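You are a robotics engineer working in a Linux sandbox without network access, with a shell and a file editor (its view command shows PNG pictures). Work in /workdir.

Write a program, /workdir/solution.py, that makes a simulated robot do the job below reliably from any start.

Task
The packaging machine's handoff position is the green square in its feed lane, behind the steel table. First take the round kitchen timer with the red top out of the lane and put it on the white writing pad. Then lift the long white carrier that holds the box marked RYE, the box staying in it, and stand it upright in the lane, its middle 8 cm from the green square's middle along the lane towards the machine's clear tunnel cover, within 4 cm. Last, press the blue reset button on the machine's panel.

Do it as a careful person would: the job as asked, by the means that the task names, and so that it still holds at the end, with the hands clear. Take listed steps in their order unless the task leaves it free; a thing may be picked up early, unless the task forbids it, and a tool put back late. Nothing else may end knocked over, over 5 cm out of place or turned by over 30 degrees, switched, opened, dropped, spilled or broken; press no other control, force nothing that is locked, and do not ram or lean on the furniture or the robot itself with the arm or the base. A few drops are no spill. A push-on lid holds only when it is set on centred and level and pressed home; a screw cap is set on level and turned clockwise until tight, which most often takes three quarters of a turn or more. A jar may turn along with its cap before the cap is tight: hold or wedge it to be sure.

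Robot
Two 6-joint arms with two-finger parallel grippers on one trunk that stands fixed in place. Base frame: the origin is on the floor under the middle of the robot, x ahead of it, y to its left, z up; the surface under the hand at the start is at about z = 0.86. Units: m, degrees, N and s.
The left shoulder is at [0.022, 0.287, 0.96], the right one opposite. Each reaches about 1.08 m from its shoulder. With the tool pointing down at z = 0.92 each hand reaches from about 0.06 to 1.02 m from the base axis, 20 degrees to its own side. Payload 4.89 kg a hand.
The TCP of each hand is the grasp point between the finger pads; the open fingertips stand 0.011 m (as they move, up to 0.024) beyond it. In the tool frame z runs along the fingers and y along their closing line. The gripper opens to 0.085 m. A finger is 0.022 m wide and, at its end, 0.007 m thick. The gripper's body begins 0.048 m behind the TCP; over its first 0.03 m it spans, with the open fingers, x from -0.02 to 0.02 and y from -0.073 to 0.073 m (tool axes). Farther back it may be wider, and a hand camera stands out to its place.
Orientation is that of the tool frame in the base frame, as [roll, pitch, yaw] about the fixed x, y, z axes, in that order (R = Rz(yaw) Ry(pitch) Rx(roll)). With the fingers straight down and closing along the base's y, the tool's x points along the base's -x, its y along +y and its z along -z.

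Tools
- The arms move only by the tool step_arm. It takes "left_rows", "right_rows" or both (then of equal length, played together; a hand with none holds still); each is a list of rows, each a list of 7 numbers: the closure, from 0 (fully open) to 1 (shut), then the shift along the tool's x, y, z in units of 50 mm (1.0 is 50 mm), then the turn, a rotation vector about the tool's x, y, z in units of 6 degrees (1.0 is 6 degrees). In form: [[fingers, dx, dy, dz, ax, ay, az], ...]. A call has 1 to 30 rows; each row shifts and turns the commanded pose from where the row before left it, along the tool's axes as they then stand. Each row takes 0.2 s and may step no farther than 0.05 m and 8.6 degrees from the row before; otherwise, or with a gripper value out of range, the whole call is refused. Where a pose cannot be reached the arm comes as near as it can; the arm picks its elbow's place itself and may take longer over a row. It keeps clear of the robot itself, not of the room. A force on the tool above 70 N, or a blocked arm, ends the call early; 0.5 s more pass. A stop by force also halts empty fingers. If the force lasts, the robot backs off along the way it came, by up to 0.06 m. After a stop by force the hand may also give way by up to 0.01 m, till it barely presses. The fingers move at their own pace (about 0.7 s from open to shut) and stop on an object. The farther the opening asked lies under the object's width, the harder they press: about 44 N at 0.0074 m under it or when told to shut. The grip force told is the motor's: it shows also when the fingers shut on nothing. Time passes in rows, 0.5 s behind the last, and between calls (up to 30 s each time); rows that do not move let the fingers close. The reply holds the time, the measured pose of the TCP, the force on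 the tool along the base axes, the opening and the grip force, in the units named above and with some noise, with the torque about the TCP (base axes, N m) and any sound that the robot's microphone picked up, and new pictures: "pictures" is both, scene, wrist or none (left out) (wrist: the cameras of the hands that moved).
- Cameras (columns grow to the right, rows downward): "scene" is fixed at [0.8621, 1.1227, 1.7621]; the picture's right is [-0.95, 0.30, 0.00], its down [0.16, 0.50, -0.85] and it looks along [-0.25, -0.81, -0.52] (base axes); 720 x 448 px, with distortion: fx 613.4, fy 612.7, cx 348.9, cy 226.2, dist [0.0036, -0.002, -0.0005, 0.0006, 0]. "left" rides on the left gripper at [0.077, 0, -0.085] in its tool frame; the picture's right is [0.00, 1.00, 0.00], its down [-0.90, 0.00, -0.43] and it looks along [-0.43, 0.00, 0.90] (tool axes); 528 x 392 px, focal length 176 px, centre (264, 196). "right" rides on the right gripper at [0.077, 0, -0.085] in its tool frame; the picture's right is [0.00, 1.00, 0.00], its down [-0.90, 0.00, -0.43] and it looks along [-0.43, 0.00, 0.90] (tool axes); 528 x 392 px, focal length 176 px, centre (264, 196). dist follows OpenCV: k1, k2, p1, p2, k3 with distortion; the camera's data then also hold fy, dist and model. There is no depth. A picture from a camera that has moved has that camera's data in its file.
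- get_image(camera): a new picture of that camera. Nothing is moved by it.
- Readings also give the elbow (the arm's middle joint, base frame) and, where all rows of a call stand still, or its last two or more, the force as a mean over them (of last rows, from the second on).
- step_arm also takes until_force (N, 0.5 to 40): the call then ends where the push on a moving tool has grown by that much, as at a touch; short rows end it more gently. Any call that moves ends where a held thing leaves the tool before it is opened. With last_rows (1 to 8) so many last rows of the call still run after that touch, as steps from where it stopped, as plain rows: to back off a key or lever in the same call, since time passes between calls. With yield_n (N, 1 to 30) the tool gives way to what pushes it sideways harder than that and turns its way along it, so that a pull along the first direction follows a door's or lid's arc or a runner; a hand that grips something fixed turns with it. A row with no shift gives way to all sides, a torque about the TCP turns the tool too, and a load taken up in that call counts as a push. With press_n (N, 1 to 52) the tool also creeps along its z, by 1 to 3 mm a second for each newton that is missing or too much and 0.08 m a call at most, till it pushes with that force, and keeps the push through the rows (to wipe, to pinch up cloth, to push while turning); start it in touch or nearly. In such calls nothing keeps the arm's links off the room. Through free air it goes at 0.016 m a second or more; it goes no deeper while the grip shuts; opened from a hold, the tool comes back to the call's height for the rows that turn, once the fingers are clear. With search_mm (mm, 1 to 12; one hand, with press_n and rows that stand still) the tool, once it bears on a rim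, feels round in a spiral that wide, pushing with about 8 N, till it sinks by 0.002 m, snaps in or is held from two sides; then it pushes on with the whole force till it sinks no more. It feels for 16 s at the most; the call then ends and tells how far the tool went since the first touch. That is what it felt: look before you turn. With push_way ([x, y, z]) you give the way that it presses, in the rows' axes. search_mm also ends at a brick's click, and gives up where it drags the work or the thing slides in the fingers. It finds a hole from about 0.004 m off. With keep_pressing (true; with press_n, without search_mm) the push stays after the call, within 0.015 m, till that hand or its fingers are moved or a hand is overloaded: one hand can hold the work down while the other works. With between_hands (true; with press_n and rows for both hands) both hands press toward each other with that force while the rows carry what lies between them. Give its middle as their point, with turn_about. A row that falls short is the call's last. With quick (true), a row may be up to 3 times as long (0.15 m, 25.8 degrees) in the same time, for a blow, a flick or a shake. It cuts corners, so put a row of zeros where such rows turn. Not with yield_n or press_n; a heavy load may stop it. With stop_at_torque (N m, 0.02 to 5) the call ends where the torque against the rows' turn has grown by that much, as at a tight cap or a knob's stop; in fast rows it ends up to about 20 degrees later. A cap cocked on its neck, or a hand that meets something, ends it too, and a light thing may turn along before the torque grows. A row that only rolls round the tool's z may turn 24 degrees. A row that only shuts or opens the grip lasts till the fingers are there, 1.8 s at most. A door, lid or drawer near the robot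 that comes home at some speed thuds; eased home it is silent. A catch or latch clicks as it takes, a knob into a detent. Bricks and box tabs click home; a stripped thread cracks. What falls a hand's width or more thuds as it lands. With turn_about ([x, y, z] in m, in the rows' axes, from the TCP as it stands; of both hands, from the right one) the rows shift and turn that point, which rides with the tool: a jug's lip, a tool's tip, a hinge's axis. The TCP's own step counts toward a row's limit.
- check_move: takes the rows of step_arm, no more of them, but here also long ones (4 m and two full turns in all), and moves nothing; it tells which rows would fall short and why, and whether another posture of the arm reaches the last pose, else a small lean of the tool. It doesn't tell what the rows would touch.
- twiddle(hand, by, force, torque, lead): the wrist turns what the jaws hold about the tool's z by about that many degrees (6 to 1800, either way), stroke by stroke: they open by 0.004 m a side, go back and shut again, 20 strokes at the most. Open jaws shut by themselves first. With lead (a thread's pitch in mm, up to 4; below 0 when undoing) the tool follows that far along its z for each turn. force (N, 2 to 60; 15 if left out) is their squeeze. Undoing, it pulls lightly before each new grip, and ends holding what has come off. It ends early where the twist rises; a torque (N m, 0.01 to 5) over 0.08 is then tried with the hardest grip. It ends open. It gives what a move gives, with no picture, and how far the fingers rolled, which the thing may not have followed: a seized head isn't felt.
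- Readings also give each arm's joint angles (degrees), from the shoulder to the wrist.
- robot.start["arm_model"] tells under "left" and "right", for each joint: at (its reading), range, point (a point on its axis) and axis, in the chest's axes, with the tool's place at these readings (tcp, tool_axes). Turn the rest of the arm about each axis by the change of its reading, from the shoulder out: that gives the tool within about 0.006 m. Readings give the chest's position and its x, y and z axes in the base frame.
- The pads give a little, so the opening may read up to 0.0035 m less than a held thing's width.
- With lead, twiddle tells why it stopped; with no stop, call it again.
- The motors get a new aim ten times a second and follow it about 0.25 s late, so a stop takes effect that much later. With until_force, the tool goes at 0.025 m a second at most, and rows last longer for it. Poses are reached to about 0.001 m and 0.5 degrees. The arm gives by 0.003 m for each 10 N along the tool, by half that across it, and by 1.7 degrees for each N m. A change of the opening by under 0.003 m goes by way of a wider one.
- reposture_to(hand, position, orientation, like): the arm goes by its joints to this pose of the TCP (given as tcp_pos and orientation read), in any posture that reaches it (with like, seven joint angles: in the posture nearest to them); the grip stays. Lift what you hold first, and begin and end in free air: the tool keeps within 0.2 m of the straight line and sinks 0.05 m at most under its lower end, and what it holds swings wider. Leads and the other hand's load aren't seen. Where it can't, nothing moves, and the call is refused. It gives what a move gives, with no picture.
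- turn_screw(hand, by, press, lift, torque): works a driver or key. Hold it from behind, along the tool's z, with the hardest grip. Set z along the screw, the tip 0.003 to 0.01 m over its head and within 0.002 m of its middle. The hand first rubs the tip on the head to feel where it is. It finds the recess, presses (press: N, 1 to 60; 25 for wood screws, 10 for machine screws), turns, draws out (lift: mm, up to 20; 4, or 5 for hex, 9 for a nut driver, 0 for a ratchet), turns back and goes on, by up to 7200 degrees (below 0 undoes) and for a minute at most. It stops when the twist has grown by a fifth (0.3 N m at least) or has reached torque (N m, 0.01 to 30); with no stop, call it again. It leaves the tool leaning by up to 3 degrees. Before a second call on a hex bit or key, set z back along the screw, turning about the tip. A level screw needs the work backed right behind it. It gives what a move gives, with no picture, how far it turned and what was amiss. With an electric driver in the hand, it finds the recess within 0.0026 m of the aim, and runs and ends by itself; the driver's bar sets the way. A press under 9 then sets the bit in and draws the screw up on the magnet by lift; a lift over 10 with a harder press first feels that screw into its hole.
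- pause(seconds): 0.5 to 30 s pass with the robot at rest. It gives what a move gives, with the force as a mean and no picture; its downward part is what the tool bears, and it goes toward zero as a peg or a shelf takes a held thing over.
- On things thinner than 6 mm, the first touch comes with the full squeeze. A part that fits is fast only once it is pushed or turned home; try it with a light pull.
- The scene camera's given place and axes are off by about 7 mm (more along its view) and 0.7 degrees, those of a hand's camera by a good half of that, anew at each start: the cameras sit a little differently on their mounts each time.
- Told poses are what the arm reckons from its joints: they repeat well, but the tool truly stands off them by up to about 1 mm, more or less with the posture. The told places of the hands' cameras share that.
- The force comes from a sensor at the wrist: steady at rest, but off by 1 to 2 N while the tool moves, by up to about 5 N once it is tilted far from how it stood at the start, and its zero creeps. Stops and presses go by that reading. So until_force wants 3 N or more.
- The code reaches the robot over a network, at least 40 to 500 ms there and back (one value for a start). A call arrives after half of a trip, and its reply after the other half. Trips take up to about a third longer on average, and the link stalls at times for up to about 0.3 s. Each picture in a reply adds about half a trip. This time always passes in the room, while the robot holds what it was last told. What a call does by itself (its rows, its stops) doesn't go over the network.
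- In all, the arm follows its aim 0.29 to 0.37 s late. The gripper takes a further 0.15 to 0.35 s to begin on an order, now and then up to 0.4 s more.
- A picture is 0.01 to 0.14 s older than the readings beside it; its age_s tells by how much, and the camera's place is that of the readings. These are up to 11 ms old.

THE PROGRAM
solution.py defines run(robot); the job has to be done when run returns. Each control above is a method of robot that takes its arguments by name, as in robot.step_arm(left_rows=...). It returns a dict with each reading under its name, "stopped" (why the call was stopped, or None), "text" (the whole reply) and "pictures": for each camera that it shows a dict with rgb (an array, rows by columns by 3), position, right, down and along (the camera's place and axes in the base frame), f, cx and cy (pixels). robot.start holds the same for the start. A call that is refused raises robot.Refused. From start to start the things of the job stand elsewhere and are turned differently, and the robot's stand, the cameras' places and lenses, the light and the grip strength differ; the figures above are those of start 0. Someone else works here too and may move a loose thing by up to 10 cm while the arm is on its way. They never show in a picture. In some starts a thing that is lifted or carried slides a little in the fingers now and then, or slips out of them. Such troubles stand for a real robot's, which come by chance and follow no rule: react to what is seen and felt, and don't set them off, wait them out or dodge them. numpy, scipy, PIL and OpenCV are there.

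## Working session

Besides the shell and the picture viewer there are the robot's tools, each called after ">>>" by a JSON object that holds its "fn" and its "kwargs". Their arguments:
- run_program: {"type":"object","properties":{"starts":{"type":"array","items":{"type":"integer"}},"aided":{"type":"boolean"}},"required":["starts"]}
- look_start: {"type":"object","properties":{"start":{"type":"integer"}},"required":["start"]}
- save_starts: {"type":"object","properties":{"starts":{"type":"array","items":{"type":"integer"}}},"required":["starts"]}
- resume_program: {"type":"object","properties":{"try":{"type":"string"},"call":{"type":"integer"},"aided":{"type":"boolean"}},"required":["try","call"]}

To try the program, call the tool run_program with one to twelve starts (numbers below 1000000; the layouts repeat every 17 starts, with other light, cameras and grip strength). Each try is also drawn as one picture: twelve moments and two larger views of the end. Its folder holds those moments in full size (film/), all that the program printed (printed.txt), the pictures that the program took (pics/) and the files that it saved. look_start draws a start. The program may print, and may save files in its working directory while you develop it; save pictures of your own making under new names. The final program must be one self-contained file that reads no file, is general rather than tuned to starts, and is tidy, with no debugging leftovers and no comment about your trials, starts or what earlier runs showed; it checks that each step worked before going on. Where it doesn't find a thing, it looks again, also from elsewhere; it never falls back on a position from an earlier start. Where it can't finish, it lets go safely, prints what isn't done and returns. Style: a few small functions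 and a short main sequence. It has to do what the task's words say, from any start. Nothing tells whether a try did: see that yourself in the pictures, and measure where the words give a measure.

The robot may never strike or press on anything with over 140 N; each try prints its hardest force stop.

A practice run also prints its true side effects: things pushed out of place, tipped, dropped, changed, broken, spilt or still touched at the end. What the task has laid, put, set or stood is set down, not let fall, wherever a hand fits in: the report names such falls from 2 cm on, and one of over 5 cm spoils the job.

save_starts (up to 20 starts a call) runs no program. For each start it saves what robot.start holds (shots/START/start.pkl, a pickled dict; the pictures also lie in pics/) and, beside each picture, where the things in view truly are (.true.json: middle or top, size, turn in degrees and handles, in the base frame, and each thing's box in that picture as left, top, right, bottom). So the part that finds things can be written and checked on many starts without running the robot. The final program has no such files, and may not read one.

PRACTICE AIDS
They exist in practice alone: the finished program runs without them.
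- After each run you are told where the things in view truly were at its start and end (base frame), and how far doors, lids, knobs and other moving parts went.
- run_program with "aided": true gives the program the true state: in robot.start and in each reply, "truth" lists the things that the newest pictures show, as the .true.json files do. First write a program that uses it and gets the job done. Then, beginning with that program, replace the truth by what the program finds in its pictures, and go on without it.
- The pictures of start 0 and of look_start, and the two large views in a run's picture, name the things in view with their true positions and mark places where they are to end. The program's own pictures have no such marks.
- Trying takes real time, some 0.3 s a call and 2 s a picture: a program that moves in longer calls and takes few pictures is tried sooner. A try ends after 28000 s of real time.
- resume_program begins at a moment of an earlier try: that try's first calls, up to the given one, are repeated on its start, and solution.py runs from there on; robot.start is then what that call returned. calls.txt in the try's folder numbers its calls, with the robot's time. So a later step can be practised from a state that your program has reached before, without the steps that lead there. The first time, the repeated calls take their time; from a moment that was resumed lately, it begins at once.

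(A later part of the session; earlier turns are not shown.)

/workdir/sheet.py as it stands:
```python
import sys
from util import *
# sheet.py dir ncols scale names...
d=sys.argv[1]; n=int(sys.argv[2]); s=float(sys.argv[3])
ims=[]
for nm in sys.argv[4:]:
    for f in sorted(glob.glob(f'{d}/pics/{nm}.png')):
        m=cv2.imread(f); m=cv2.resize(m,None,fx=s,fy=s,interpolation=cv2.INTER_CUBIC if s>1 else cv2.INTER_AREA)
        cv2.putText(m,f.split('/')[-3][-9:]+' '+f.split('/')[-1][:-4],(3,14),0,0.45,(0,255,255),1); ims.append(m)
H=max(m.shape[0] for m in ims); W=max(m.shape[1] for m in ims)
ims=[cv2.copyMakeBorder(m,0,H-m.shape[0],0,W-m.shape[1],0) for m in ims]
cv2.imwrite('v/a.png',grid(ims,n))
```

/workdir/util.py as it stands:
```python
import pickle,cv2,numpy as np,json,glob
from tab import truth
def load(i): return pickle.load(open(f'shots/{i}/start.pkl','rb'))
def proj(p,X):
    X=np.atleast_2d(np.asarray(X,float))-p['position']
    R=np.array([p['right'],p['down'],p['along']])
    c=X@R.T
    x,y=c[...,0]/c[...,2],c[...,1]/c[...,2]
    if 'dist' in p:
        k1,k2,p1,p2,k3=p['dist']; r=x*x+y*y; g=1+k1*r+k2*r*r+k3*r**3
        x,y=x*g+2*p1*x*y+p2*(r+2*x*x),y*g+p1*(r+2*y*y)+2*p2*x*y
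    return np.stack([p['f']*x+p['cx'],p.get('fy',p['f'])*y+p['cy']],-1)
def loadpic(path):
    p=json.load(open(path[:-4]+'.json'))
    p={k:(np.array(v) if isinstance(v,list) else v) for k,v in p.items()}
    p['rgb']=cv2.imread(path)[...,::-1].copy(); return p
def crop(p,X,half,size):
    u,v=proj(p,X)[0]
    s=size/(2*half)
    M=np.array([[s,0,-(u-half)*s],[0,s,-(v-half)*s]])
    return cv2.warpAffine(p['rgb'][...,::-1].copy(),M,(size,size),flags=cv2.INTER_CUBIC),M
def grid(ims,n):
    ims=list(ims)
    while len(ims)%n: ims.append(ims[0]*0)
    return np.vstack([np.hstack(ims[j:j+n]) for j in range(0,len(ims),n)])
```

View /workdir/runs/040_start336/film.png

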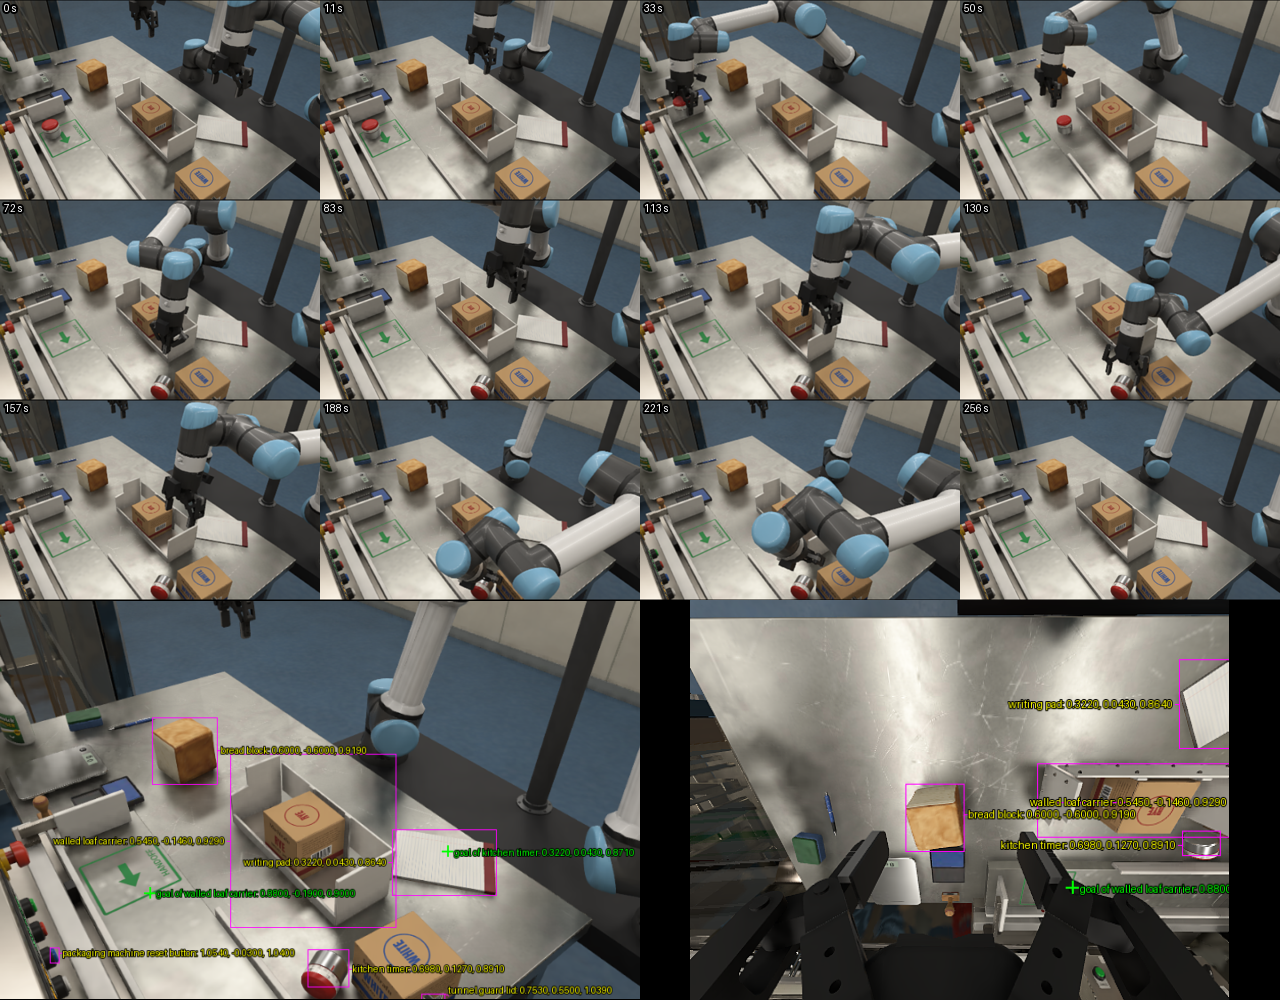

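```bash
cd /workdir && sed -n 1,420p solution.py
```

```text
"""Move the timer from the feed lane to the pad, stand the RYE carrier in the lane, press RESET.

Lengths are in metres and angles in degrees. A thing's pose is [x, y, z, roll, pitch, yaw] of
the middle of its foot; a hand's pose is (position, rotation matrix). Both are in the base frame.
"""
import itertools

import cv2
import numpy as np
from scipy.ndimage import map_coordinates
from scipy.spatial import cKDTree
from scipy.spatial.transform import Rotation

HANDS = ("left", "right")
OTHER = {"left": "right", "right": "left"}
SIDE = {"left": 1, "right": -1}
ARM_BASE = {hand: np.array([0.06, 0.42 * SIDE[hand], 0.96]) for hand in HANDS}
UP = np.array([0.0, 0.0, 1.0])
AHEAD = np.array([0.5, 0.0])
ATTEMPTS = 5
PICK_ATTEMPTS = 10
TOUCH_ATTEMPTS = 10
WIDE_OPEN = 0.085
WALL_OPENING = 0.028
CLEAR_Z = 1.08
HOVER_Z = 1.05
APPROACH_Z = 1.01
TIMER_CARRY_Z = 1.014
# Places from which a hand looks for a thing: x and y from where it is expected, and z.
LOOKOUTS = [(-0.04, 0, 1.16), (0.03, 0.06, 1.22), (0.14, 0, 1.15), (-0.12, -0.08, 1.2), (0, 0, 1.32),
            (0, -0.25, 1.28), (0, 0.25, 1.28), (0.25, 0, 1.25), (-0.25, 0, 1.28)]

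TABLE_Z = 0.86
LANE_Z = TABLE_Z + 0.04
PAD_Z = TABLE_Z + 0.008
LANE_HALF_WIDTH = 0.095
SQUARE_HALF = 0.075
PAD_HALF = np.array([0.074, 0.105])
TIMER_RADIUS = 0.031
TIMER_CAP_BASE = 0.05
TIMER_CAP_RADII = np.array([0.03, 0.03, 0.012])
BOX_TOP = 0.115
CARRIER_HALF = np.array([0.073, 0.194])
CARRIER_GOAL = np.array([-0.003, 0.08, 0.0])

# Ways to take the timer, in its own frame: heights over its foot, and leans (tilt, heading) of the tool.
STANDING_GRIPS = (0.021, 0.055), list(itertools.product((-25, -12, 0, 15, 25, 35), range(0, 360, 5)))
LYING_GRIPS = (0.03,), [(tilt, 180 * (tilt < 0) + slant)
                        for tilt in (-115, -90, -70, -50, 40, 55, 70, 90, 115) for slant in (-16, 0, 16)]
# Tops of the carrier's walls in its own frame: start, end, normal.
CARRIER_RIMS = [((-0.065, -0.175, 0.118), (-0.065, 0.19, 0.118), (1, 0, 0)),
                ((-0.06, 0.189, 0.119), (0.066, 0.189, 0.119), (0, 1, 0)),
                ((-0.064, -0.185, 0.138), (0.016, -0.185, 0.138), (0, 1, 0)),
                ((0.026, -0.185, 0.086), (0.064, -0.185, 0.086), (0, 1, 0)),
                ((0.07, -0.17, 0.03), (0.07, -0.1, 0.03), (1, 0, 0)),
                ((0.07, 0.1, 0.03), (0.07, 0.17, 0.03), (1, 0, 0))]
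# Where each hand pinches its end wall, and how far it leans forward to reach the lane.
CARRIER_GRIPS = {"left": ((-0.004, 0.189, 0.095), 30), "right": ((-0.004, -0.185, 0.108), 15)}
# The machine's parts in the green square's frame: x range, y range, top.
MACHINE = {"bed": ((-0.1, 0.1), (-0.22, 0.55), 0.0),
           "near rail": ((-0.1, -0.09), (0.16, 0.55), 0.03),
           "far rail": ((0.09, 0.1), (-0.22, 0.55), 0.03),
           "guide": ((0.115, 0.16), (-0.22, 0.55), 0.04),
           "carriage": ((0.112, 0.16), (-0.15, -0.12), 0.055),
           "pusher": ((-0.078, 0.16), (-0.19, -0.15), 0.08),
           "knobs": ((0.15, 0.2), (0.09, 0.5), 0.14),
           "panel": ((0.15, 0.2), (0.09, 0.5), 0.24)}
BUTTON_PLANE = 0.167

CELL = 0.003
GRID = np.stack(np.meshgrid(np.arange(0.1, 1.1, CELL), np.arange(-0.9, 0.7, CELL), indexing="ij"), -1)


# ---------------------------------------------------------------- geometry

def placed(poses, points):
    """Base-frame places of a thing's own points, for one pose or for many."""
    poses = np.asarray(poses, float)
    axes = Rotation.from_euler("xyz", poses[..., 3:], degrees=True).as_matrix()
    origin = poses[:3] if poses.ndim == 1 else poses[:, None, :3]
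    return np.asarray(points, float) @ np.swapaxes(axes, -1, -2) + origin


def axes_of(pose):
    return Rotation.from_euler("xyz", pose[3:], degrees=True).as_matrix()


def relative(pose, point):
    """A base-frame point in a thing's own frame."""
    return (point[..., :3] - pose[:3]) @ axes_of(pose)


def upright(xy, z, yaw=0.0):
    return np.array([xy[0], xy[1], z, 0.0, 0.0, yaw])


def lying(pose):
    return pose[..., 4] > 45


def outline(edges, spacing):
    """Points along (start, end, normal) edges, and the normal at each of them."""
    runs = [np.linspace(a, b, 2 + int(np.linalg.norm(np.subtract(a, b)) / spacing)) for a, b, _ in edges]
    return np.vstack(runs), np.vstack([[edge[2]] * len(run) for edge, run in zip(edges, runs)])


def best_fit(score, guess, spread, count=400):
    """Maximise a batched score round a guess, by sampling ever closer to the best so far."""
    rng = np.random.default_rng(0)
    best, spread = np.array([guess], float), np.array(spread, float)
    for shrink in 0.6 ** np.arange(11):
        steps = shrink * spread * rng.uniform(-1, 1, (count, len(spread)))
        tried = np.vstack([best, best[rng.integers(len(best), size=count)] + steps])
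        scores = score(tried)
        best = tried[np.argsort(-scores)[:6]]
    return best[0], scores.max()


# ---------------------------------------------------------------- seeing

class View:
    """A picture, balanced so that the steel is grey, as log brightness and colour channels."""

    def __init__(self, picture, shift=0.0):
        rgb = picture["rgb"].astype(np.float32) + 8
        high, low = rgb.max(2), rgb.min(2)
        steel = rgb[(high >= np.percentile(high, 40)) & (high < 255) & (low > 0.6 * high)]
        if len(steel):
            rgb /= np.median(steel / steel.mean(1, keepdims=True), 0)
        r, g, b = np.moveaxis(np.log(cv2.GaussianBlur(rgb, (0, 0), 0.7)), 2, 0)
        self.light = np.exp((r + g + b) / 3) / 255
        self.red = r - g - abs(g - b)
        self.green = g - np.maximum(r, b)
        self.blue = b - np.maximum(r, g)
        self.brown = np.float32((r - g > 0.09) & (g - b > 0.14))
        self.eye = np.array(picture["position"]) + shift
        self.axes = np.array([picture["right"], picture["down"], picture["along"]])
        self.focal = picture["f"]
        self.centre = np.array([picture["cx"], picture["cy"]]) - 0.5

    def read(self, channel, points, outside=np.nan):
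        """The channel's values where these base-frame points show."""
        local = (points - self.eye) @ self.axes.T
        pixel = self.focal * local[..., :2] / np.maximum(local[..., 2:], 1e-4) + self.centre
        return map_coordinates(channel, [pixel[..., 1], pixel[..., 0]], order=1, cval=outside)

    def contrast(self, channel, poses, here, there):
        """How much higher the channel is at a thing's points `here` than at its points `there`."""
        return np.nan_to_num(self.read(channel, placed(poses, here)) - self.read(channel, placed(poses, there)))

    def from_above(self, channel, z):
        """The channel laid out on GRID, true to scale for what lies at height z."""
        return self.read(channel, np.dstack([GRID, np.full(GRID.shape[:2], z)]), outside=0.0)


def patches(mask):
    """Middle, length, width and long side's direction of each patch in a mask on GRID."""
    for contour in cv2.findContours(np.uint8(mask), cv2.RETR_EXTERNAL, cv2.CHAIN_APPROX_NONE)[0]:
        middle, size, angle = cv2.minAreaRect(np.float32(GRID[contour[:, 0, 1], contour[:, 0, 0]]))
        yield np.array(middle), max(size) + CELL, min(size) + CELL, angle + 90 * (size[1] > size[0])


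def peak(scores):
    """Place and value of the highest score on GRID."""
    cell = np.unravel_index(scores.argmax(), scores.shape)
    return GRID[cell], scores[cell]


def mount_error(views, poses):
    """How far a hand's camera sits off its told place (tool axes), from the open fingers' outline."""
    points, normals = outline([
        ((0.011, 0.0425, 0.0068), (0.011, 0.0480, 0.0068), (1, 0, 1)),
        ((0.006, 0.0426, 0.0105), (-0.008, 0.0426, 0.0105), (0, -1, 0)),
        ((-0.011, 0.0426, 0.006), (-0.011, 0.0426, -0.022), (0, -1, 0)),
        ((0.011, 0.0491, 0.0055), (0.011, 0.0491, 0.000), (0, 1, 0)),
        ((0.011, 0.0526, -0.007), (0.011, 0.0526, -0.024), (0, 1, 0))], 0.002)
    points, normals = (np.vstack([half, half * [1, -1, 1]]) for half in (points, 0.0008 * normals))

    def score(shifts):
        total = 0
        for view, (tcp, axes) in zip(views, poses):
            beside, on = (view.read(view.light, tcp + (points + way * normals - shifts[:, None]) @ axes.T, 0.0)
                          for way in (1, -1))
            total += np.tanh(3 * (beside - on)).mean(1)
        return total
    return best_fit(score, np.zeros(3), [0.015, 0.015, 0.02], 1500)[0]


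def find_lane(view):
    """Pose of the green square; its y axis runs along the lane, towards the tunnel."""
    half, cells = SQUARE_HALF, round(2 * SQUARE_HALF / CELL)
    green = np.clip(view.from_above(view.green, LANE_Z), 0, 0.15)
    frame = np.pad(np.zeros((cells - 3, cells - 3), np.float32), 2, constant_values=1)
    middle, _ = peak(cv2.filter2D(green - cv2.blur(green, (15, 15)), -1, frame))
    points, normals = outline([((-half, s * half, 0), (half, s * half, 0), (0, s, 0)) for s in (1, -1)]
                              + [((s * half, -half, 0), (s * half, half, 0), (s, 0, 0)) for s in (1, -1)], 0.005)

    def score(poses):
        return np.mean([np.tanh(5 * view.contrast(view.green, poses, points, points + gap * normals)).mean(1)
                        for gap in (-0.009, -0.005, 0.005, 0.009)], 0)
    pose, quality = best_fit(score, upright(middle, LANE_Z), [0.02, 0.02, 0, 0, 0, 12], 200)
    return pose if quality > 0.12 else None


def cap_shows(view, poses, points):
    """For each pose of the timer, which of these points are in line with the red dome on its top."""
    axes = Rotation.from_euler("xyz", poses[:, 3:], degrees=True).as_matrix()
    eye = ((view.eye - poses[:, None, :3]) @ axes - TIMER_CAP_BASE * UP) / TIMER_CAP_RADII
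    rays = (points - view.eye) @ axes / TIMER_CAP_RADII
    rays /= np.linalg.norm(rays, axis=2, keepdims=True)
    nearest = -(eye * rays).sum(2)
    inside = 1 + nearest ** 2 - (eye ** 2).sum(2)
    return (inside > 0) & (eye[..., 2] + (nearest - np.sqrt(abs(inside))) * rays[..., 2] > 0)


def fit_timer(view, redness, middle, z, yaws):
    """Pose and fit of a timer whose top is the red patch at `middle`: standing, or lying along one of `yaws`."""
    steps = np.linspace(-0.06, 0.06, 48)
    points = np.array(list(itertools.product(middle[0] + steps, middle[1] + steps, [z + TIMER_CAP_BASE])))
    red = view.read(redness, points, 0.0) > 0.45

    def overlap(poses):
        shows = cap_shows(view, poses, points)
        return (shows & red).sum(1) / (1 + (shows | red).sum(1)) - 0.12 * lying(poses)

    fits = [best_fit(overlap, upright(middle, z), [0.01, 0.01, 0, 0, 0, 0], 30)]
    for yaw in yaws:
        foot = placed(upright(middle, z + TIMER_RADIUS, yaw), [-TIMER_CAP_BASE, 0, 0])
        fits.append(best_fit(overlap, np.r_[foot, 0, 90, yaw], [0.025, 0.025, 0, 0, 0, 25], 100))
    return max(fits, key=lambda fit: fit[1])


def find_timer(view, lane):
    """Pose of the timer in the lane or on the table, standing or lying, from its red top.

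    Where the top runs together with the pad's duller binding, only vivid red is counted.
    """
    vivid = np.minimum(view.red, cv2.dilate(view.red, np.ones((3, 3))) - 0.4)
    for redness in (view.red, vivid):
        fits = []
        for z in (LANE_Z, (TABLE_Z + PAD_Z) / 2):
            for middle, length, width, angle in patches(view.from_above(redness, z + TIMER_CAP_BASE) > 0.45):
                across = relative(lane, upright(middle, z))[0]
                supported = across < LANE_HALF_WIDTH and (across > -LANE_HALF_WIDTH) == (z == LANE_Z)
                if supported and 0.035 < length < 0.12:
                    yaws = (angle - 90, angle + 90) if width < 0.85 * length else ()
                    fits.append(fit_timer(view, redness, middle, z, yaws))
        pose, quality = max(fits, key=lambda fit: fit[1], default=(None, 0))
        if quality > 0.6:
            return pose
    return None


def timer_is_at(view, timer):
    """Whether the near edge of the red top shows where a timer standing here has it, unless a box hides it."""
    towards = view.eye - timer[:3]
    angles = np.arctan2(towards[1], towards[0]) + np.linspace(-0.8, 0.8, 9)
    outward = np.c_[np.cos(angles), np.sin(angles), np.zeros(9)]
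    side_on = max(0.005 - 0.15 * (towards[2] - TIMER_CAP_BASE), 0)  # a low camera has the red above the edge
    inside, outside = (TIMER_RADIUS * outward + TIMER_CAP_BASE * UP + way * (0.012 * outward - side_on * UP)
                       for way in (-1, 1))
    hidden = view.read(view.brown, placed(timer, inside), 0.0) > 0.5
    return ((view.contrast(view.red, timer, inside, outside) > 0.25) | hidden).mean() > 0.7


def find_pad(view):
    """Pose of the pad's top: its red binding, and the side of it on which the paper lies."""
    x, y = PAD_HALF
    edge, normals = outline([((-x, -y, 0), (x, -y, 0), (0, -1, 0))]
                            + [((s * x, -y, 0), (s * x, 0.075, 0), (s, 0, 0)) for s in (1, -1)], 0.008)
    binding, outward = outline([((-x, b, 0), (x, b, 0), (0, s, 0)) for b, s in ((0.084, -1), (y, 1))]
                               + [((s * x, 0.088, 0), (s * x, 0.101, 0), (s, 0, 0)) for s in (1, -1)], 0.006)
    paper = np.array(list(itertools.product(np.linspace(-0.06, 0.06, 5), np.linspace(-0.09, 0.07, 6), [0])))

    def score(poses):
        step = view.contrast(view.light, poses, edge - 0.003 * normals, edge + 0.003 * normals)
        slope = view.contrast(view.light, poses, edge - 0.009 * normals, edge - 0.003 * normals)
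        red = view.contrast(view.red, poses, binding - 0.003 * outward, binding + 0.003 * outward)
        return (np.tanh(15 * abs(step)) - np.tanh(15 * abs(slope))).mean(1) + 2 * np.tanh(2 * red).mean(1)

    found = []
    for middle, length, width, angle in patches(view.from_above(view.red, PAD_Z) > 0.28):
        if 0.08 < length < 0.18 and 0.014 < width < 0.042:
            for yaw in (angle, angle + 180):
                guess = upright(placed(upright(middle, PAD_Z, yaw), [0, -0.095, 0]), PAD_Z, yaw)
                slack = 0.01 + max(x - length / 2, 0)
                pose, quality = best_fit(score, guess, [slack, slack, 0, 0, 0, 4], 150)
                whiteness = np.median(view.read(view.light, placed(pose, paper), 1.0)) / np.median(view.light)
                found.append((quality - 0.5 * (whiteness < 0.8), pose))
    found.sort(key=lambda item: -item[0])
    return found[0][1] if found and found[0][0] > max(1.2, found[1][0] + 0.2) else None


def find_rye_box(view, z):
    """Place of the brown box that has red lettering on its top, if it stands at height z."""
    brown = cv2.blur(view.from_above(view.brown, z + BOX_TOP), (33, 33))
    red = view.from_above(view.red, z + BOX_TOP)
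    lettering = cv2.blur(red, (7, 7)) - cv2.blur(red, (19, 19))
    middle, strength = peak(lettering * (brown > 0.85))
    return middle if strength > 0.08 else None


def find_carrier(*views, expected=None):
    """Pose of the carrier round the RYE box, from the bright tops of its walls."""
    rim, normals = outline(CARRIER_RIMS, 0.01)

    def score(poses):
        ridges = [view.contrast(view.light, poses, rim + way * 0.0015 * normals, rim + way * 0.007 * normals)
                  for view in views for way in (1, -1)]
        return np.tanh(6 * np.hstack(ridges)).mean(1)

    z = TABLE_Z if expected is None else expected[2]
    boxes = [box for box in (find_rye_box(view, z) for view in views) if box is not None]
    fits = [best_fit(score, upright(box, z), [0.02, 0.06, 0, 0, 0, 30], 1500) for box in boxes]
    if boxes and expected is not None:
        fits.append(best_fit(score, expected, [0.02, 0.03, 0, 0, 0, 5], 600))
    pose, quality = max(fits, key=lambda fit: fit[1], default=(None, 0))
    return pose if quality > 0.2 else None


def find_button(view, lane):
    """Middle of the blue cap on the machine's panel."""
    along, up = np.meshgrid(np.arange(0.05, 0.5, 0.001), np.arange(0.08, 0.3, 0.001))
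    panel = placed(lane, np.dstack([np.full(up.shape, BUTTON_PLANE), along, up]))
    blue = view.read(view.blue, panel, 0.0)
    solid = cv2.blur(blue, (13, 13))
    cell = np.unravel_index(solid.argmax(), solid.shape)
    cap = (blue > solid[cell] / 2) & (np.linalg.norm(panel - panel[cell], axis=2) < 0.02)
    return panel[cap].mean(0) if solid[cell] > 0.25 and 200 < cap.sum() < 800 else None


def slab(pose, x_range, y_range, top):
    """Points that cover the top of a block."""
    xs, ys = (np.linspace(low, high, 2 + int((high - low) / 0.008)) for low, high in (x_range, y_range))
    return placed(pose, list(itertools.product(xs, ys, [top])))


def obstacles(views, lane):
    """Points on top of the machine's parts and of the brown boxes and loaves in these views."""
    tops = [slab(lane, *part) for part in MACHINE.values()]
    for view in views:
        solid = cv2.morphologyEx(view.brown, cv2.MORPH_CLOSE, np.ones((15, 15)))
        column = np.uint8(view.from_above(solid, TABLE_Z + 0.105) * view.from_above(solid, TABLE_Z + 0.022) > 0.5)
        cells = GRID[::2, ::2][cv2.morphologyEx(column, cv2.MORPH_OPEN, np.ones((9, 9)))[::2, ::2] > 0]
        points = np.c_[cells, np.full(len(cells), TABLE_Z + BOX_TOP)]
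        tops.append(points[relative(lane, points)[:, 0] < -LANE_HALF_WIDTH])
    return np.vstack(tops)


# ---------------------------------------------------------------- moving

class Trouble(Exception):
    """A step cannot be finished."""


def tool(tilt, heading=0.0, roll=0.0):
    """Tool axes for fingers that point down, leant by `tilt` towards `heading`."""
    return Rotation.from_euler("ZYZ", [heading, 180 - tilt, roll], degrees=True).as_matrix()


def angle_between(axes, other):
    return np.degrees(Rotation.from_matrix(axes.T @ other).magnitude())


def nearer_hand(point):
    return "left" if point[1] > 0 else "right"


def within_reach(hand, point):
    """The point, drawn in towards the arm's base as far as a slightly leant tool needs."""
    base = ARM_BASE[hand][:2]
    reach = 0.13 + np.sqrt(0.8 ** 2 - (point[2] - 0.73) ** 2)
    out = point[:2] - base
    return np.r_[base + out * min(1, reach / np.linalg.norm(out)), point[2]]


class Rig:
    """The two arms and the cameras, worked in base-frame poses."""

    def __init__(self, robot):
        self.robot, self.state = robot, robot.start
        self.closure, self.unloaded = dict.fromkeys(HANDS, 0.0), {}
        self.mount = {hand: mount_error([View(robot.start["pictures"][hand])], [self.pose(hand)]) for hand in HANDS}

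    def pose(self, hand):
        axes = Rotation.from_euler("xyz", self.state[hand + "_orientation"], degrees=True).as_matrix()
        return np.array(self.state[hand + "_tcp_pos"]), axes

    def holds(self, hand, thinnest=0.003, thickest=0.075):
        return self.closure[hand] == 1 and thinnest < self.state[hand + "_width"] < thickest

    def bears(self, hand):
        """Whether the hand holds a thing that does not push back from below."""
        return self.holds(hand) and self.state[hand + "_wrist_force"][2] < self.unloaded[hand] + 0.5

    def look(self, camera):
        picture = self.robot.get_image(camera=camera)["pictures"][camera]
        return View(picture, self.pose(camera)[1] @ self.mount[camera] if camera in HANDS else 0.0)

    def rows(self, hand, goal, count):
        position, axes = self.pose(hand)
        shift, turn = (goal[0] - position) / count, Rotation.from_matrix(axes.T @ goal[1]).as_rotvec() / count
        return [np.r_[self.closure[hand], shift @ axes @ Rotation.from_rotvec(k * turn).as_matrix() / 0.05,
                      np.degrees(turn) / 6].tolist() for k in range(count)]

    def reaches(self, hand, goal, down_to):
        """Whether the hand gets to the goal, and from there straight down to a height."""
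        descent = np.r_[self.closure[hand], (down_to - goal[0][2]) * UP @ goal[1] / 0.05, 0, 0, 0].tolist()
        reply = self.robot.check_move(**{hand + "_rows": self.rows(hand, goal, 1) + [descent]})
        return f"{hand} hand would fall short" not in reply

    def move(self, goals, step=0.04, **options):
        """Take hands straight to their goals, together. False if something stopped them."""
        count = 1
        for hand, (position, axes) in goals.items():
            turn = angle_between(self.pose(hand)[1], axes)
            count = max(count, 1 + int(np.linalg.norm(position - self.pose(hand)[0]) / step), 1 + int(turn / 7))
        rows = {hand + "_rows": self.rows(hand, goal, count) for hand, goal in goals.items()}
        for first in range(0, count, 30):
            self.state = self.robot.step_arm(**{key: rows[key][first:first + 30] for key in rows}, **options)
```

```bash
cd /workdir && sed -n 420,810p solution.py
```

```text
            self.state = self.robot.step_arm(**{key: rows[key][first:first + 30] for key in rows}, **options)
            if self.state["stopped"]:
                if "left the tool" in self.state["stopped"]:
                    self.state = self.robot.pause(seconds=1)  # so that the empty fingers read as shut
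                return False
        return True

    def shift(self, hands, by, step=0.03, **options):
        return self.move({hand: (self.pose(hand)[0] + by, self.pose(hand)[1]) for hand in hands}, step, **options)

    def grip(self, hands, opening):
        self.unloaded.update({hand: self.state[hand + "_wrist_force"][2] for hand in hands})
        self.closure.update(dict.fromkeys(hands, 1 - opening / WIDE_OPEN))
        self.state = self.robot.step_arm(**{hand + "_rows": [[self.closure[hand]] + [0] * 6] * 3 for hand in hands})

    def rise(self, hands):
        """Go straight up to where the hands pass over everything."""
        low = {hand: self.pose(hand) for hand in hands if self.pose(hand)[0][2] < CLEAR_Z - 0.005}
        if low:
            self.move({hand: (np.r_[tcp[:2], CLEAR_Z], axes) for hand, (tcp, axes) in low.items()}, 0.025)

    def park(self, hands):
        self.rise(hands)
        self.closure.update(dict.fromkeys(hands, 0.0))
        self.move({hand: (np.array([0.45, 0.55 * SIDE[hand], 1.22]), tool(0)) for hand in hands})

    def go_over(self, hand, spot):
        """Take an empty hand to look down from a spot, by way of its parking place if it is hemmed in."""
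        goal = {hand: (within_reach(hand, spot), tool(8))}
        self.rise([hand])
        self.move(goal)
        if "would meet the other arm" in self.state["text"]:
            self.park([hand])
            self.move(goal)


def look_round(rig, hand, find, near):
    """Look for a thing from above where it is expected, then from other places, helped by the scene camera."""
    for attempt, lookout in enumerate(LOOKOUTS):
        if attempt or near is None:
            guesses = (find(rig.look("scene")), near, AHEAD)
            near = next(guess for guess in guesses if guess is not None)
        spot = np.clip(np.r_[near[:2], 0] + lookout, [0.3, -0.65, 0], [0.82, 0.4, 2])
        rig.go_over(hand, spot)
        found = find(rig.look(hand))
        if found is not None:
            return found
    return None


def seek(rig, hand, name, find, near=None):
    """Find a thing with this hand's camera, else with the other hand's, over its side of the table."""
    found = look_round(rig, hand, find, near)
    if found is None:
        rig.park([hand])
        found = look_round(rig, OTHER[hand], find, AHEAD - [0.05, 0.22 * SIDE[hand]])
        rig.park([OTHER[hand]])
    if found is None:
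        raise Trouble(f"{name} was not found")
    return found


def let_go(rig, hands, opening):
    """Lower what the hands hold until it pushes back on each, then open and lift them. True if it was set down."""
    hanging = list(filter(rig.holds, hands))
    for _ in range(TOUCH_ATTEMPTS):
        if hanging:
            lowest = min(rig.pose(hand)[0][2] for hand in hanging)
            rig.shift(hanging, (TABLE_Z + 0.015 - lowest) * UP, 0.004, until_force=7)
            rig.shift(hands, -0.005 * UP)
            hanging = list(filter(rig.bears, hands))
    set_down = all(map(rig.holds, hands)) and not hanging
    rig.grip(hands, opening)
    rig.rise(hands)
    return set_down


# ---------------------------------------------------------------- the timer

def hand_shape():
    """Points round the open fingers, their knuckles, the hand camera and the wrist (tool frame)."""
    sections = [(0, 0.011, 0.05, 0.011), (0, 0.011, 0.053, -0.008), (0, 0.014, 0.06, -0.022),
                (0, 0.018, 0.072, -0.032), (0, 0.02, 0.073, -0.06), (0, 0.04, 0.073, -0.085),
                (0.085, 0.025, 0.04, -0.075), (-0.05, 0.022, 0.03, -0.095),
                (0, 0.045, 0.045, -0.13), (0, 0.05, 0.05, -0.17), (0, 0.05, 0.05, -0.21)]
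    return np.array([(x + i * half_x, j * half_y, z) for x, half_x, half_y, z in sections
                     for i in (-1, 0, 1) for j in (-1, -0.5, 0, 0.5, 1)])


def over(point):
    """Where the hand stands before it goes down to a point: lower where the arm's reach ends."""
    return np.r_[point[:2], np.interp(point[0], [0.72, 0.82], [HOVER_Z, APPROACH_Z])]


def wrist_is_free(hand, tcp, axes):
    """Whether the forearm's end stays within reach and above the table's things on the way down to a pose."""
    link = np.cross(np.cross(UP, tcp - ARM_BASE[hand]), axes[:, 2])
    offset = 0.1 * link / np.linalg.norm(link) - 0.242 * axes[:, 2]
    return (tcp + offset)[2] > 1.055 and np.linalg.norm(over(tcp) + offset - ARM_BASE[hand]) < 0.83


def roomy_grip(rig, hand, timer, heights, leans, tops, failed=()):
    """Height, tilt and hand pose of the grip with most room round the timer, unlike the poses that failed."""
    natural = tool(15, np.degrees(np.arctan2(timer[1] - 0.29 * SIDE[hand], timer[0])) / 2)
    shape, lifts, options = hand_shape(), np.arange(0, 0.13, 0.01), []
    for height in heights:
        tcp = placed(timer, height * UP)
        tree = cKDTree(tops[tops[:, 2] > tcp[2] - 0.018])
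        for tilt, heading in leans:
            axes = axes_of(timer) @ tool(tilt, heading)
            if angle_between(natural, axes) < 135 and wrist_is_free(hand, tcp, axes):
                swept = tcp + shape @ axes.T + lifts[:, None, None] * UP
                room = tree.query(swept, distance_upper_bound=0.02)[0].min(1, initial=0.02)
                blocked = (1 + 2 * lying(timer) * lifts[room < 0.007]).max(initial=0)
                again = any(np.linalg.norm(tcp - place) < 0.012 and angle_between(axes, turn) < 25
                            for place, turn in failed)
                awkward = (4e-5 * angle_between(natural, axes) + 1e-4 * abs(tilt - 15)
                           + 0.3 * height + 0.03 * abs(axes[:, 1] @ UP))
                options.append((awkward - room.min() + blocked + again, height, tilt, (tcp, axes)))
    for _, height, tilt, (tcp, axes) in sorted(options, key=lambda option: option[0]):
        if rig.reaches(hand, (over(tcp), axes), tcp[2] - 0.01):
            return height, tilt, (tcp, axes)
    raise Trouble("the timer's place is out of reach")


def pick_timer(rig, hand, timer, lane, tops, failed):
    """Grip the timer and give the grip's height and tilt. A grip that misses is added to `failed`."""
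    spot = placed(timer, 0.1 * UP)
    rig.move({hand: (within_reach(hand, np.array([spot[0] + 0.05, spot[1], HOVER_Z])), tool(15))})
    seen = find_timer(rig.look(hand), lane)
    timer = timer if seen is None else seen
    grips = LYING_GRIPS if lying(timer) else STANDING_GRIPS
    height, tilt, (tcp, axes) = roomy_grip(rig, hand, timer, *grips, tops, failed)
    rig.move({hand: (over(tcp), axes)}, 0.015)
    rig.move({hand: (tcp, axes)}, 0.005, until_force=7)
    short = rig.pose(hand)[0][2] - tcp[2]
    if lying(timer):
        between_fingers = short < 0.011
    else:
        between_fingers = height + short < 0.059 and timer_is_at(rig.look(hand), timer)
    if between_fingers:
        rig.grip([hand], 0)
    if rig.holds(hand, thinnest=0.054):
        return relative(timer, rig.pose(hand)[0])[2], tilt
    failed.append((tcp, axes))
    return None


def timer_route(start, end, lane, carrier):
    """Corners that lead straight out of the lane and round the carrier's end, over the bare table."""
    across, along, _ = relative(lane, start)
    route = [start, placed(lane, [min(across, -LANE_HALF_WIDTH - 0.048), along, 0])]
    start, end = relative(carrier, route[-1]), relative(carrier, end)
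    room = CARRIER_HALF + 0.052
    if (abs(np.linspace(start, end)[:, :2]) < room - 0.015).all(1).any():
        sides = np.clip([start[0], end[0]], -room[0], room[0])
        route += list(placed(carrier, [(x, np.copysign(room[1], end[1]), 0) for x in sides]))
    return route


def bring_timer(rig, hand, height, tilt, route, pad, tops):
    """Carry the held timer to just over the pad's middle, or until it gets lost."""
    def carry_to(point, z, axes):
        return rig.move({hand: (np.r_[point[:2], z], axes)}, 0.025) and rig.holds(hand)

    z, axes = TIMER_CARRY_Z + height, tool(np.clip(tilt, 8, 35), -20 * SIDE[hand])
    if not (carry_to(route[0], over(route[0])[2], rig.pose(hand)[1])
            and all(carry_to(within_reach(hand, np.r_[corner[:2], z]), z, axes) for corner in route)
            and carry_to(pad, CLEAR_Z, axes)):
        return
    for camera in (hand, "scene"):
        seen = find_pad(rig.look(camera))
        if seen is not None:
            pad = seen
            break
    leans = [(np.clip(tilt, -50, 40), heading) for heading in range(0, 360, 5)]
    _, _, (tcp, axes) = roomy_grip(rig, hand, pad, [height], leans, tops)
    if carry_to(tcp, HOVER_Z, axes):
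        carry_to(tcp, tcp[2] + 0.07, axes)


def move_timer(rig, lane, pad, carrier):
    """Stand the timer on the pad, see that it is there, and give the pad's pose."""
    hand, near, set_down, failed = "right", lane, False, []
    walls = [slab(carrier, *zip(-CARRIER_HALF, CARRIER_HALF), 0.12),
             placed(carrier, outline(CARRIER_RIMS, 0.005)[0])]
    for _ in range(PICK_ATTEMPTS):
        timer = seek(rig, hand, "the timer", lambda view: find_timer(view, lane), near)
        if set_down and not lying(timer):
            pad = seek(rig, hand, "the pad", find_pad, timer)
            if (abs(relative(pad, timer)[:2]) < PAD_HALF - TIMER_RADIUS).all():
                return pad
        if hand != nearer_hand(timer):
            rig.park([hand])
            hand = OTHER[hand]
        rig.go_over(hand, np.r_[timer[:2], 0] + LOOKOUTS[0])
        tops = np.vstack([obstacles([rig.look(hand)], lane), *walls])
        grip = pick_timer(rig, hand, timer, lane, tops, failed)
        if grip is not None:
            bring_timer(rig, hand, *grip, timer_route(rig.pose(hand)[0], pad, lane, carrier), pad, tops)
        near = rig.pose(hand)[0]
        set_down = let_go(rig, [hand], WIDE_OPEN)
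    raise Trouble("the timer did not get onto the pad")


# ---------------------------------------------------------------- the carrier

def wall_grips(carrier, above=0.0):
    return {hand: (placed(carrier, point + above * UP), axes_of(carrier) @ tool(tilt))
            for hand, (point, tilt) in CARRIER_GRIPS.items()}


def hover_over_carrier(rig, carrier):
    """Bring a hand over each end wall, and give the carrier's pose once both cameras confirm it."""
    for _ in range(ATTEMPTS):
        rig.closure.update(dict.fromkeys(HANDS, 1 - WALL_OPENING / WIDE_OPEN))
        rig.move(wall_grips(carrier, 0.095))
        views = [rig.look(hand) for hand in HANDS]
        seen = find_carrier(*views, expected=carrier)
        if seen is None:
            rig.park(["left"])
            seen = seek(rig, "right", "the carrier", lambda view: find_carrier(view, expected=carrier), carrier)
        elif np.linalg.norm(seen[:3] - carrier[:3]) < 0.008 and abs(seen[5] - carrier[5]) < 2:
            return seen, views
        carrier = seen
    raise Trouble("the carrier could not be made out")


def pick_carrier(rig, carrier):
    grips = wall_grips(carrier)
    rig.move(wall_grips(carrier, 0.07), 0.015)
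    rig.move(grips, 0.005, until_force=5)
    if all(rig.pose(hand)[0][2] < grips[hand][0][2] + 0.012 for hand in HANDS):
        rig.grip(HANDS, 0)
    return all(rig.holds(hand, thickest=0.013) for hand in HANDS)


def regain_wall(rig, hand, carrier):
    """Follow the end that has dropped out of a hand down its arc, by touch, and pinch it again."""
    hinge = CARRIER_GRIPS[OTHER[hand]][0]
    dropped = carrier + np.array([0, 0, 0, -25, 0, 4]) * SIDE[hand]
    dropped[:3] += placed(carrier, hinge) - placed(dropped, hinge)
    rig.grip([hand], 0.045)
    rig.move({hand: wall_grips(dropped)[hand]}, 0.005, until_force=6)
    rig.shift([hand], 0.005 * UP)
    rig.grip([hand], 0)


def gaps(carrier, points, margin=0.0):
    """How far each point lies outside the carrier's footprint."""
    return (abs(relative(carrier, points)[:, :2]) - CARRIER_HALF - margin).max(1)


def carrier_way(start, lane, pad, tops):
    """Corners that lead the carrier ahead until it clears the pad, then along to the roomiest crossing."""
    def corners(along, ahead=0.0):
        x, y, _ = relative(lane, start) + [ahead, 0, 0]
        points = [start, *placed(lane, [(x, y, 0), (x, along, 0), (CARRIER_GOAL[0], along, 0), CARRIER_GOAL])]
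        return np.array([upright(point, 0, yaw) for point, yaw in zip(points, 2 * [start[5]] + 3 * [lane[5]])])

    def room(way, points, enough):
        return min(enough, *(gaps(pose, points).min() for pose in np.vstack(np.linspace(way[:-1], way[1:], 20))))

    tall, paper = tops[tops[:, 2] > LANE_Z + 0.06], slab(pad, *zip(-PAD_HALF, PAD_HALF), 0)
    crossing = max(CARRIER_GOAL[1] + np.linspace(-0.06, 0.06, 41),
                   key=lambda along: room(corners(along)[2:4], tall, 0.03) - 0.1 * abs(along - CARRIER_GOAL[1]))
    return max((corners(crossing, ahead) for ahead in np.linspace(0, 0.14, 8)),
               key=lambda way: round(room(way, paper, 0.012) + room(way[:3], tall, 0.012), 3))


def carrier_route(start, way, tops):
    """Poses that take the carrier along its way, rising only where it has to."""
    def height_for(pose):
        return max(start[2] + 0.035, tops[gaps(pose, tops) < 0.016, 2].max(initial=0) + 0.045)

    route = [upright(start, height_for(way[0]), start[5])]
    for a, b in zip(way, way[1:]):
        poses = np.linspace(a, b, 30)
        for here, ahead in zip(poses, poses[1:]):
            if height_for(ahead) > route[-1][2]:
                route += [upright(here, z, here[5]) for z in (route[-1][2], height_for(ahead))]
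        if abs(b - a).max() > 0.002:
            route.append(upright(b, route[-1][2], b[5]))
    return route


def bring_carrier(rig, carrier, lane, pad, tops):
    """Take the held carrier over its place in the lane, and give the pose that it got to.

    If a hand loses it, or an end slides down in the fingers (which bends both wrists the same
    way), it is taken only as far as the last free place on the table, to be gripped anew.
    """
    tops = tops[(gaps(carrier, tops) > 0.02) | (tops[:, 2] < LANE_Z + 0.05)]
    way_back = []
    for carrier in carrier_route(carrier, carrier_way(carrier, lane, pad, tops), tops):
        held = rig.move(wall_grips(carrier), 0.02) and all(map(rig.holds, HANDS))
        level = abs(sum(rig.state[hand + "_moment"][0] for hand in HANDS)) < 1.0
        carrier[:3] += rig.pose("right")[0] - wall_grips(carrier)["right"][0]
        if gaps(carrier, tops, margin=(0.01, 0.028)).min() > 0:
            if not (held and level):
                break
            way_back = []
        elif not held:
            for hand in HANDS:
                if rig.holds(OTHER[hand]) and not rig.holds(hand):
                    regain_wall(rig, hand, carrier)
            for carrier in reversed(way_back + [carrier]):
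                rig.move(wall_grips(carrier), 0.015)
            break
        way_back.append(carrier)
    return carrier


def move_carrier(rig, lane, pad, carrier):
    """Stand the carrier in the lane, and see that it is at its place."""
    rig.move(wall_grips(carrier, 0.17))
    set_down = False
    for _ in range(PICK_ATTEMPTS):
        carrier, views = hover_over_carrier(rig, carrier)
        off = abs(relative(lane, carrier) - CARRIER_GOAL)
        if set_down and (off < [0.009, 0.02, 0.008]).all():
            return
        if pick_carrier(rig, carrier):
            carrier = bring_carrier(rig, carrier, lane, pad, obstacles(views, lane))
            carrier[2] = LANE_Z if relative(lane, carrier)[0] > -LANE_HALF_WIDTH else TABLE_Z
        set_down = let_go(rig, HANDS, WALL_OPENING)
    raise Trouble("the carrier did not get to its place in the lane")


# ---------------------------------------------------------------- the button

def press_reset(rig, lane):
    """Find the blue button with a hand camera and press it with the shut fingers until it clicks."""
    button = placed(lane, [BUTTON_PLANE, 0.25, 0.14])
    hand = nearer_hand(button)
    rig.park([OTHER[hand]])
    rig.closure[hand] = 0.0
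    rig.shift([hand], [-0.03, 0, 0.04])
    inward = axes_of(lane)[:, 0]
    axes = tool(55, lane[5] - 15 * SIDE[hand], 90)
    fingertip = axes @ [0.008 * SIDE[hand], 0.006, 0.024]

    def aim(back, up=0.0):
        return {hand: (button - fingertip - back * inward + up * UP, axes)}

    for attempt in range(ATTEMPTS):
        rig.closure[hand] = 0.0
        for back, up in ((0.14 + 0.02 * attempt, 0.08), (0.06 + 0.01 * attempt, 0.02 + 0.01 * attempt)):
            rig.move(aim(back, up))
            seen = find_button(rig.look(hand), lane)
            button = button if seen is None else seen
        if seen is None:
            continue
        rig.grip([hand], 0)
        rig.move(aim(0.02), 0.01)
        rig.move(aim(-0.015), 0.0015, until_force=10)
        clicked = "click" in rig.state["text"]
        rig.move(aim(0.05, 0.01), 0.02)
        if clicked:
            rig.move(aim(0.14, 0.1))
            return
    raise Trouble("the blue button was not heard to click")


# ---------------------------------------------------------------- the job

def run(robot):
    rig = Rig(robot)
    to_do = ["timer onto the pad", "carrier into the lane", "reset button"]
    try:
        rig.park(["left"])
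        pad = seek(rig, "right", "the pad", find_pad)
        carrier = seek(rig, "right", "the carrier", find_carrier)
        lane = seek(rig, "right", "the green square", find_lane)
        pad = move_timer(rig, lane, pad, carrier)
        to_do.pop(0)
        move_carrier(rig, lane, pad, carrier)
        to_do.pop(0)
        press_reset(rig, lane)
        to_do.pop(0)
    except (Trouble, robot.Refused) as trouble:
        print(f"Stopped: {trouble}. Not done: {', '.join(to_do)}.")
        let_go(rig, HANDS, WIDE_OPEN)
    rig.park(HANDS)
```

```bash
cd /workdir && python3 sheet.py runs/040_start336 3 0.8 065_right 069_left 072_left 080_left 086_left 089_left 100_left 102_left 116_left && sed -n 50,110p runs/040_start336/calls.txt | cut -c1-260
```

```text
50 80.1 s get_image
51 82.4 s step_arm
52 82.6 s get_image
53 83.0 s get_image
54 85.4 s step_arm
55 85.6 s get_image
56 90.6 s step_arm
57 94.8 s step_arm
58 95.0 s get_image
59 98.1 s step_arm
60 98.3 s get_image
61 99.0 s check_move
62 102.5 s step_arm
63 107.2 s step_arm
64 108.6 s step_arm
65 110.5 s step_arm
66 112.7 s step_arm
67 112.9 s get_image
68 113.9 s get_image
69 116.2 s step_arm
70 116.4 s get_image
71 118.8 s step_arm
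72 119.0 s get_image
73 121.2 s step_arm
74 121.4 s get_image
75 122.1 s check_move
76 124.5 s step_arm
77 129.7 s step_arm
78 131.2 s step_arm
79 133.2 s step_arm
80 135.1 s step_arm
81 135.3 s get_image
82 137.2 s step_arm
83 137.4 s get_image
84 139.6 s step_arm
85 139.8 s get_image
86 140.6 s check_move
87 140.8 s check_move
88 143.2 s step_arm
89 149.0 s step_arm
90 150.5 s step_arm
91 152.3 s step_arm
92 154.6 s step_arm
93 154.8 s get_image
94 156.7 s step_arm
95 156.9 s get_image
96 159.1 s step_arm
97 159.3 s get_image
98 160.0 s check_move
99 162.5 s step_arm
100 168.4 s step_arm
101 169.8 s step_arm
102 171.9 s step_arm
103 173.5 s step_arm
104 173.8 s get_image
105 175.7 s step_arm
106 175.9 s get_image
107 178.1 s step_arm
108 178.3 s get_image
109 179.1 s check_move
110 181.5 s step_arm
```

View /workdir/v/a.png

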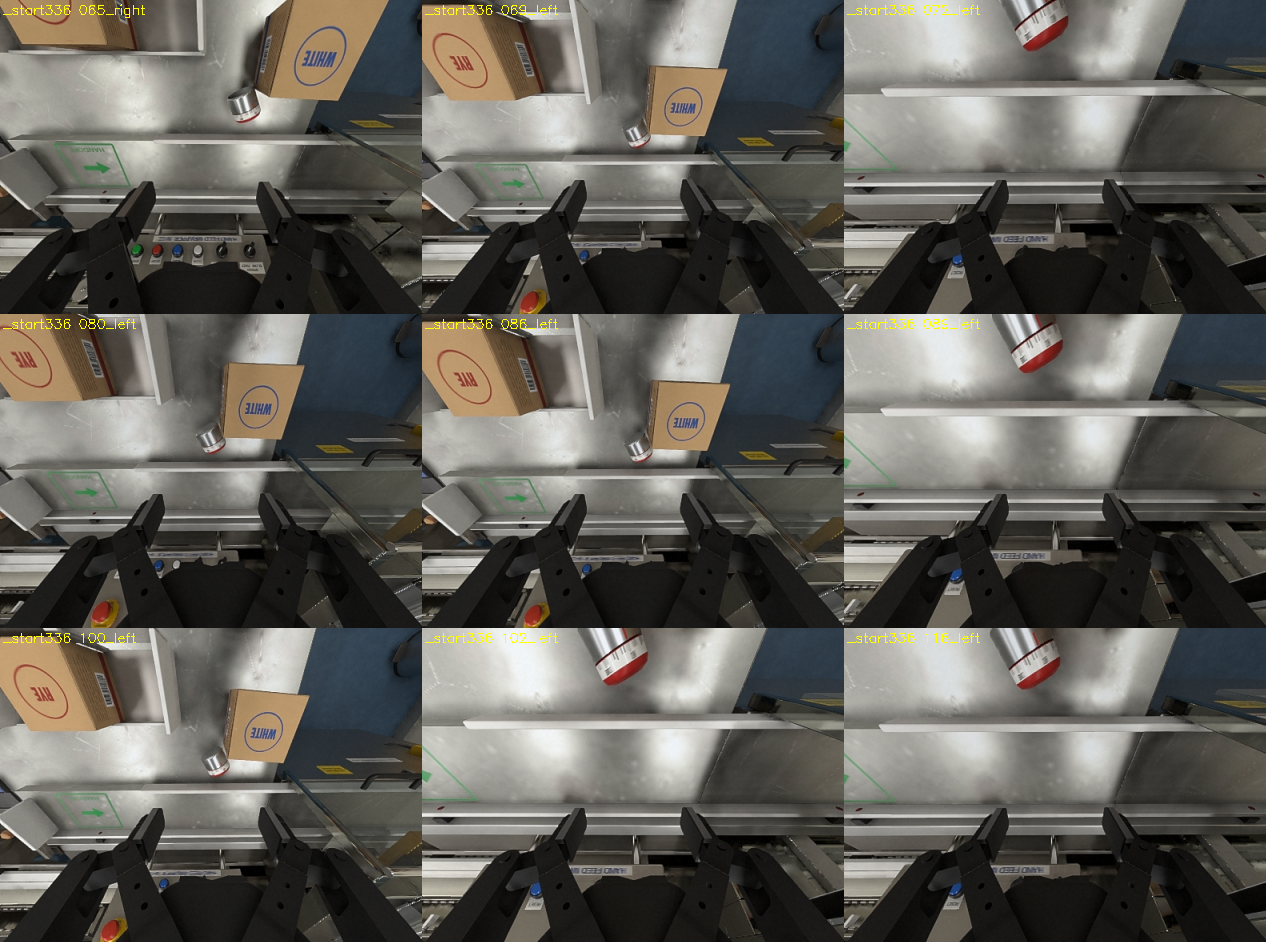

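```bash
cd /workdir && cat mk.sh final.py mkl.py lg.py; ls; cat dbg*.py 2>/dev/null | head -80
```

```text
cat part1.py part2.py debug.py > solution.py
import re
s=open('part1.py').read()+open('part2.py').read()
out=[]
for l in s.split('\n'):
    if re.match(r"\s*Q(\[|\.setdefault|=\{\})",l): continue
    out.append(re.sub(r"; Q\[.*$","",l))
s='\n'.join(out)
assert not re.search(r"\bQ\b",s)
open('solution.py','w').write(s)
print(len(out),'lines; longest',max(map(len,out)))
import sys,os
from util import load
C=eval(sys.argv[1]); os.system('sh mk.sh')
open('solution.py','a').write(open('lay.py').read()+'CASES=%r\n'%{'%.4f'%load(k)['left_tcp_pos'][0]:v for k,v in C.items()})
import re,sys,glob,numpy as np
for d in sorted(glob.glob(f'runs/{sys.argv[1]}_*')):
    L=open(d+'/log.txt').read().split('\n')
    F=[(round(float(np.linalg.norm(eval(m.group(1)))),1),l[:8]) for l in L for m in [re.search(r' F (\[[^\]]*\])',l)] if m]
    print('==',d,'max force',max(F),'checks refused',sum(' check ' in l for l in L))
    for l in L:
        if re.search(r'roomy|left the tool|thud|out of reach|find_timer None|blocked',l): print('    ',l.strip()[:110])
aided1.py
base.py
debug.py
ev.py
final.py
fm2.py
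fmap.py
force.py
kin.py
lay.py
lg.py
ly.py
ly2.py
ly3.py
ly4.py
ly5.py
mid.sh
mk.sh
mkf.py
mkl.py
o0.txt
o1.txt
ob.py
old_part1.py
old_part2.py
ov.py
p1.py
part1.py
part2.py
peek.py
pics
rt.py
rt2.py
runs
runview.py
sc.py
sc2.py
sheet.py
short.sh
shots
sig.py
sl.py
sol_020.py
sol_021.py
sol_032.py
sol_039.py
sol_new.py
solution.py
start0
t1.py
t10.py
t2.py
t3.py
t4.py
t5.py
t6.py
t7.py
t8.py
t9.py
tab.py
util.py
v
v2_part1.py
v2_part2.py
v3_part1.py
v3_part2.py
v4_part1.py
v4_part2.py
wr.py
```

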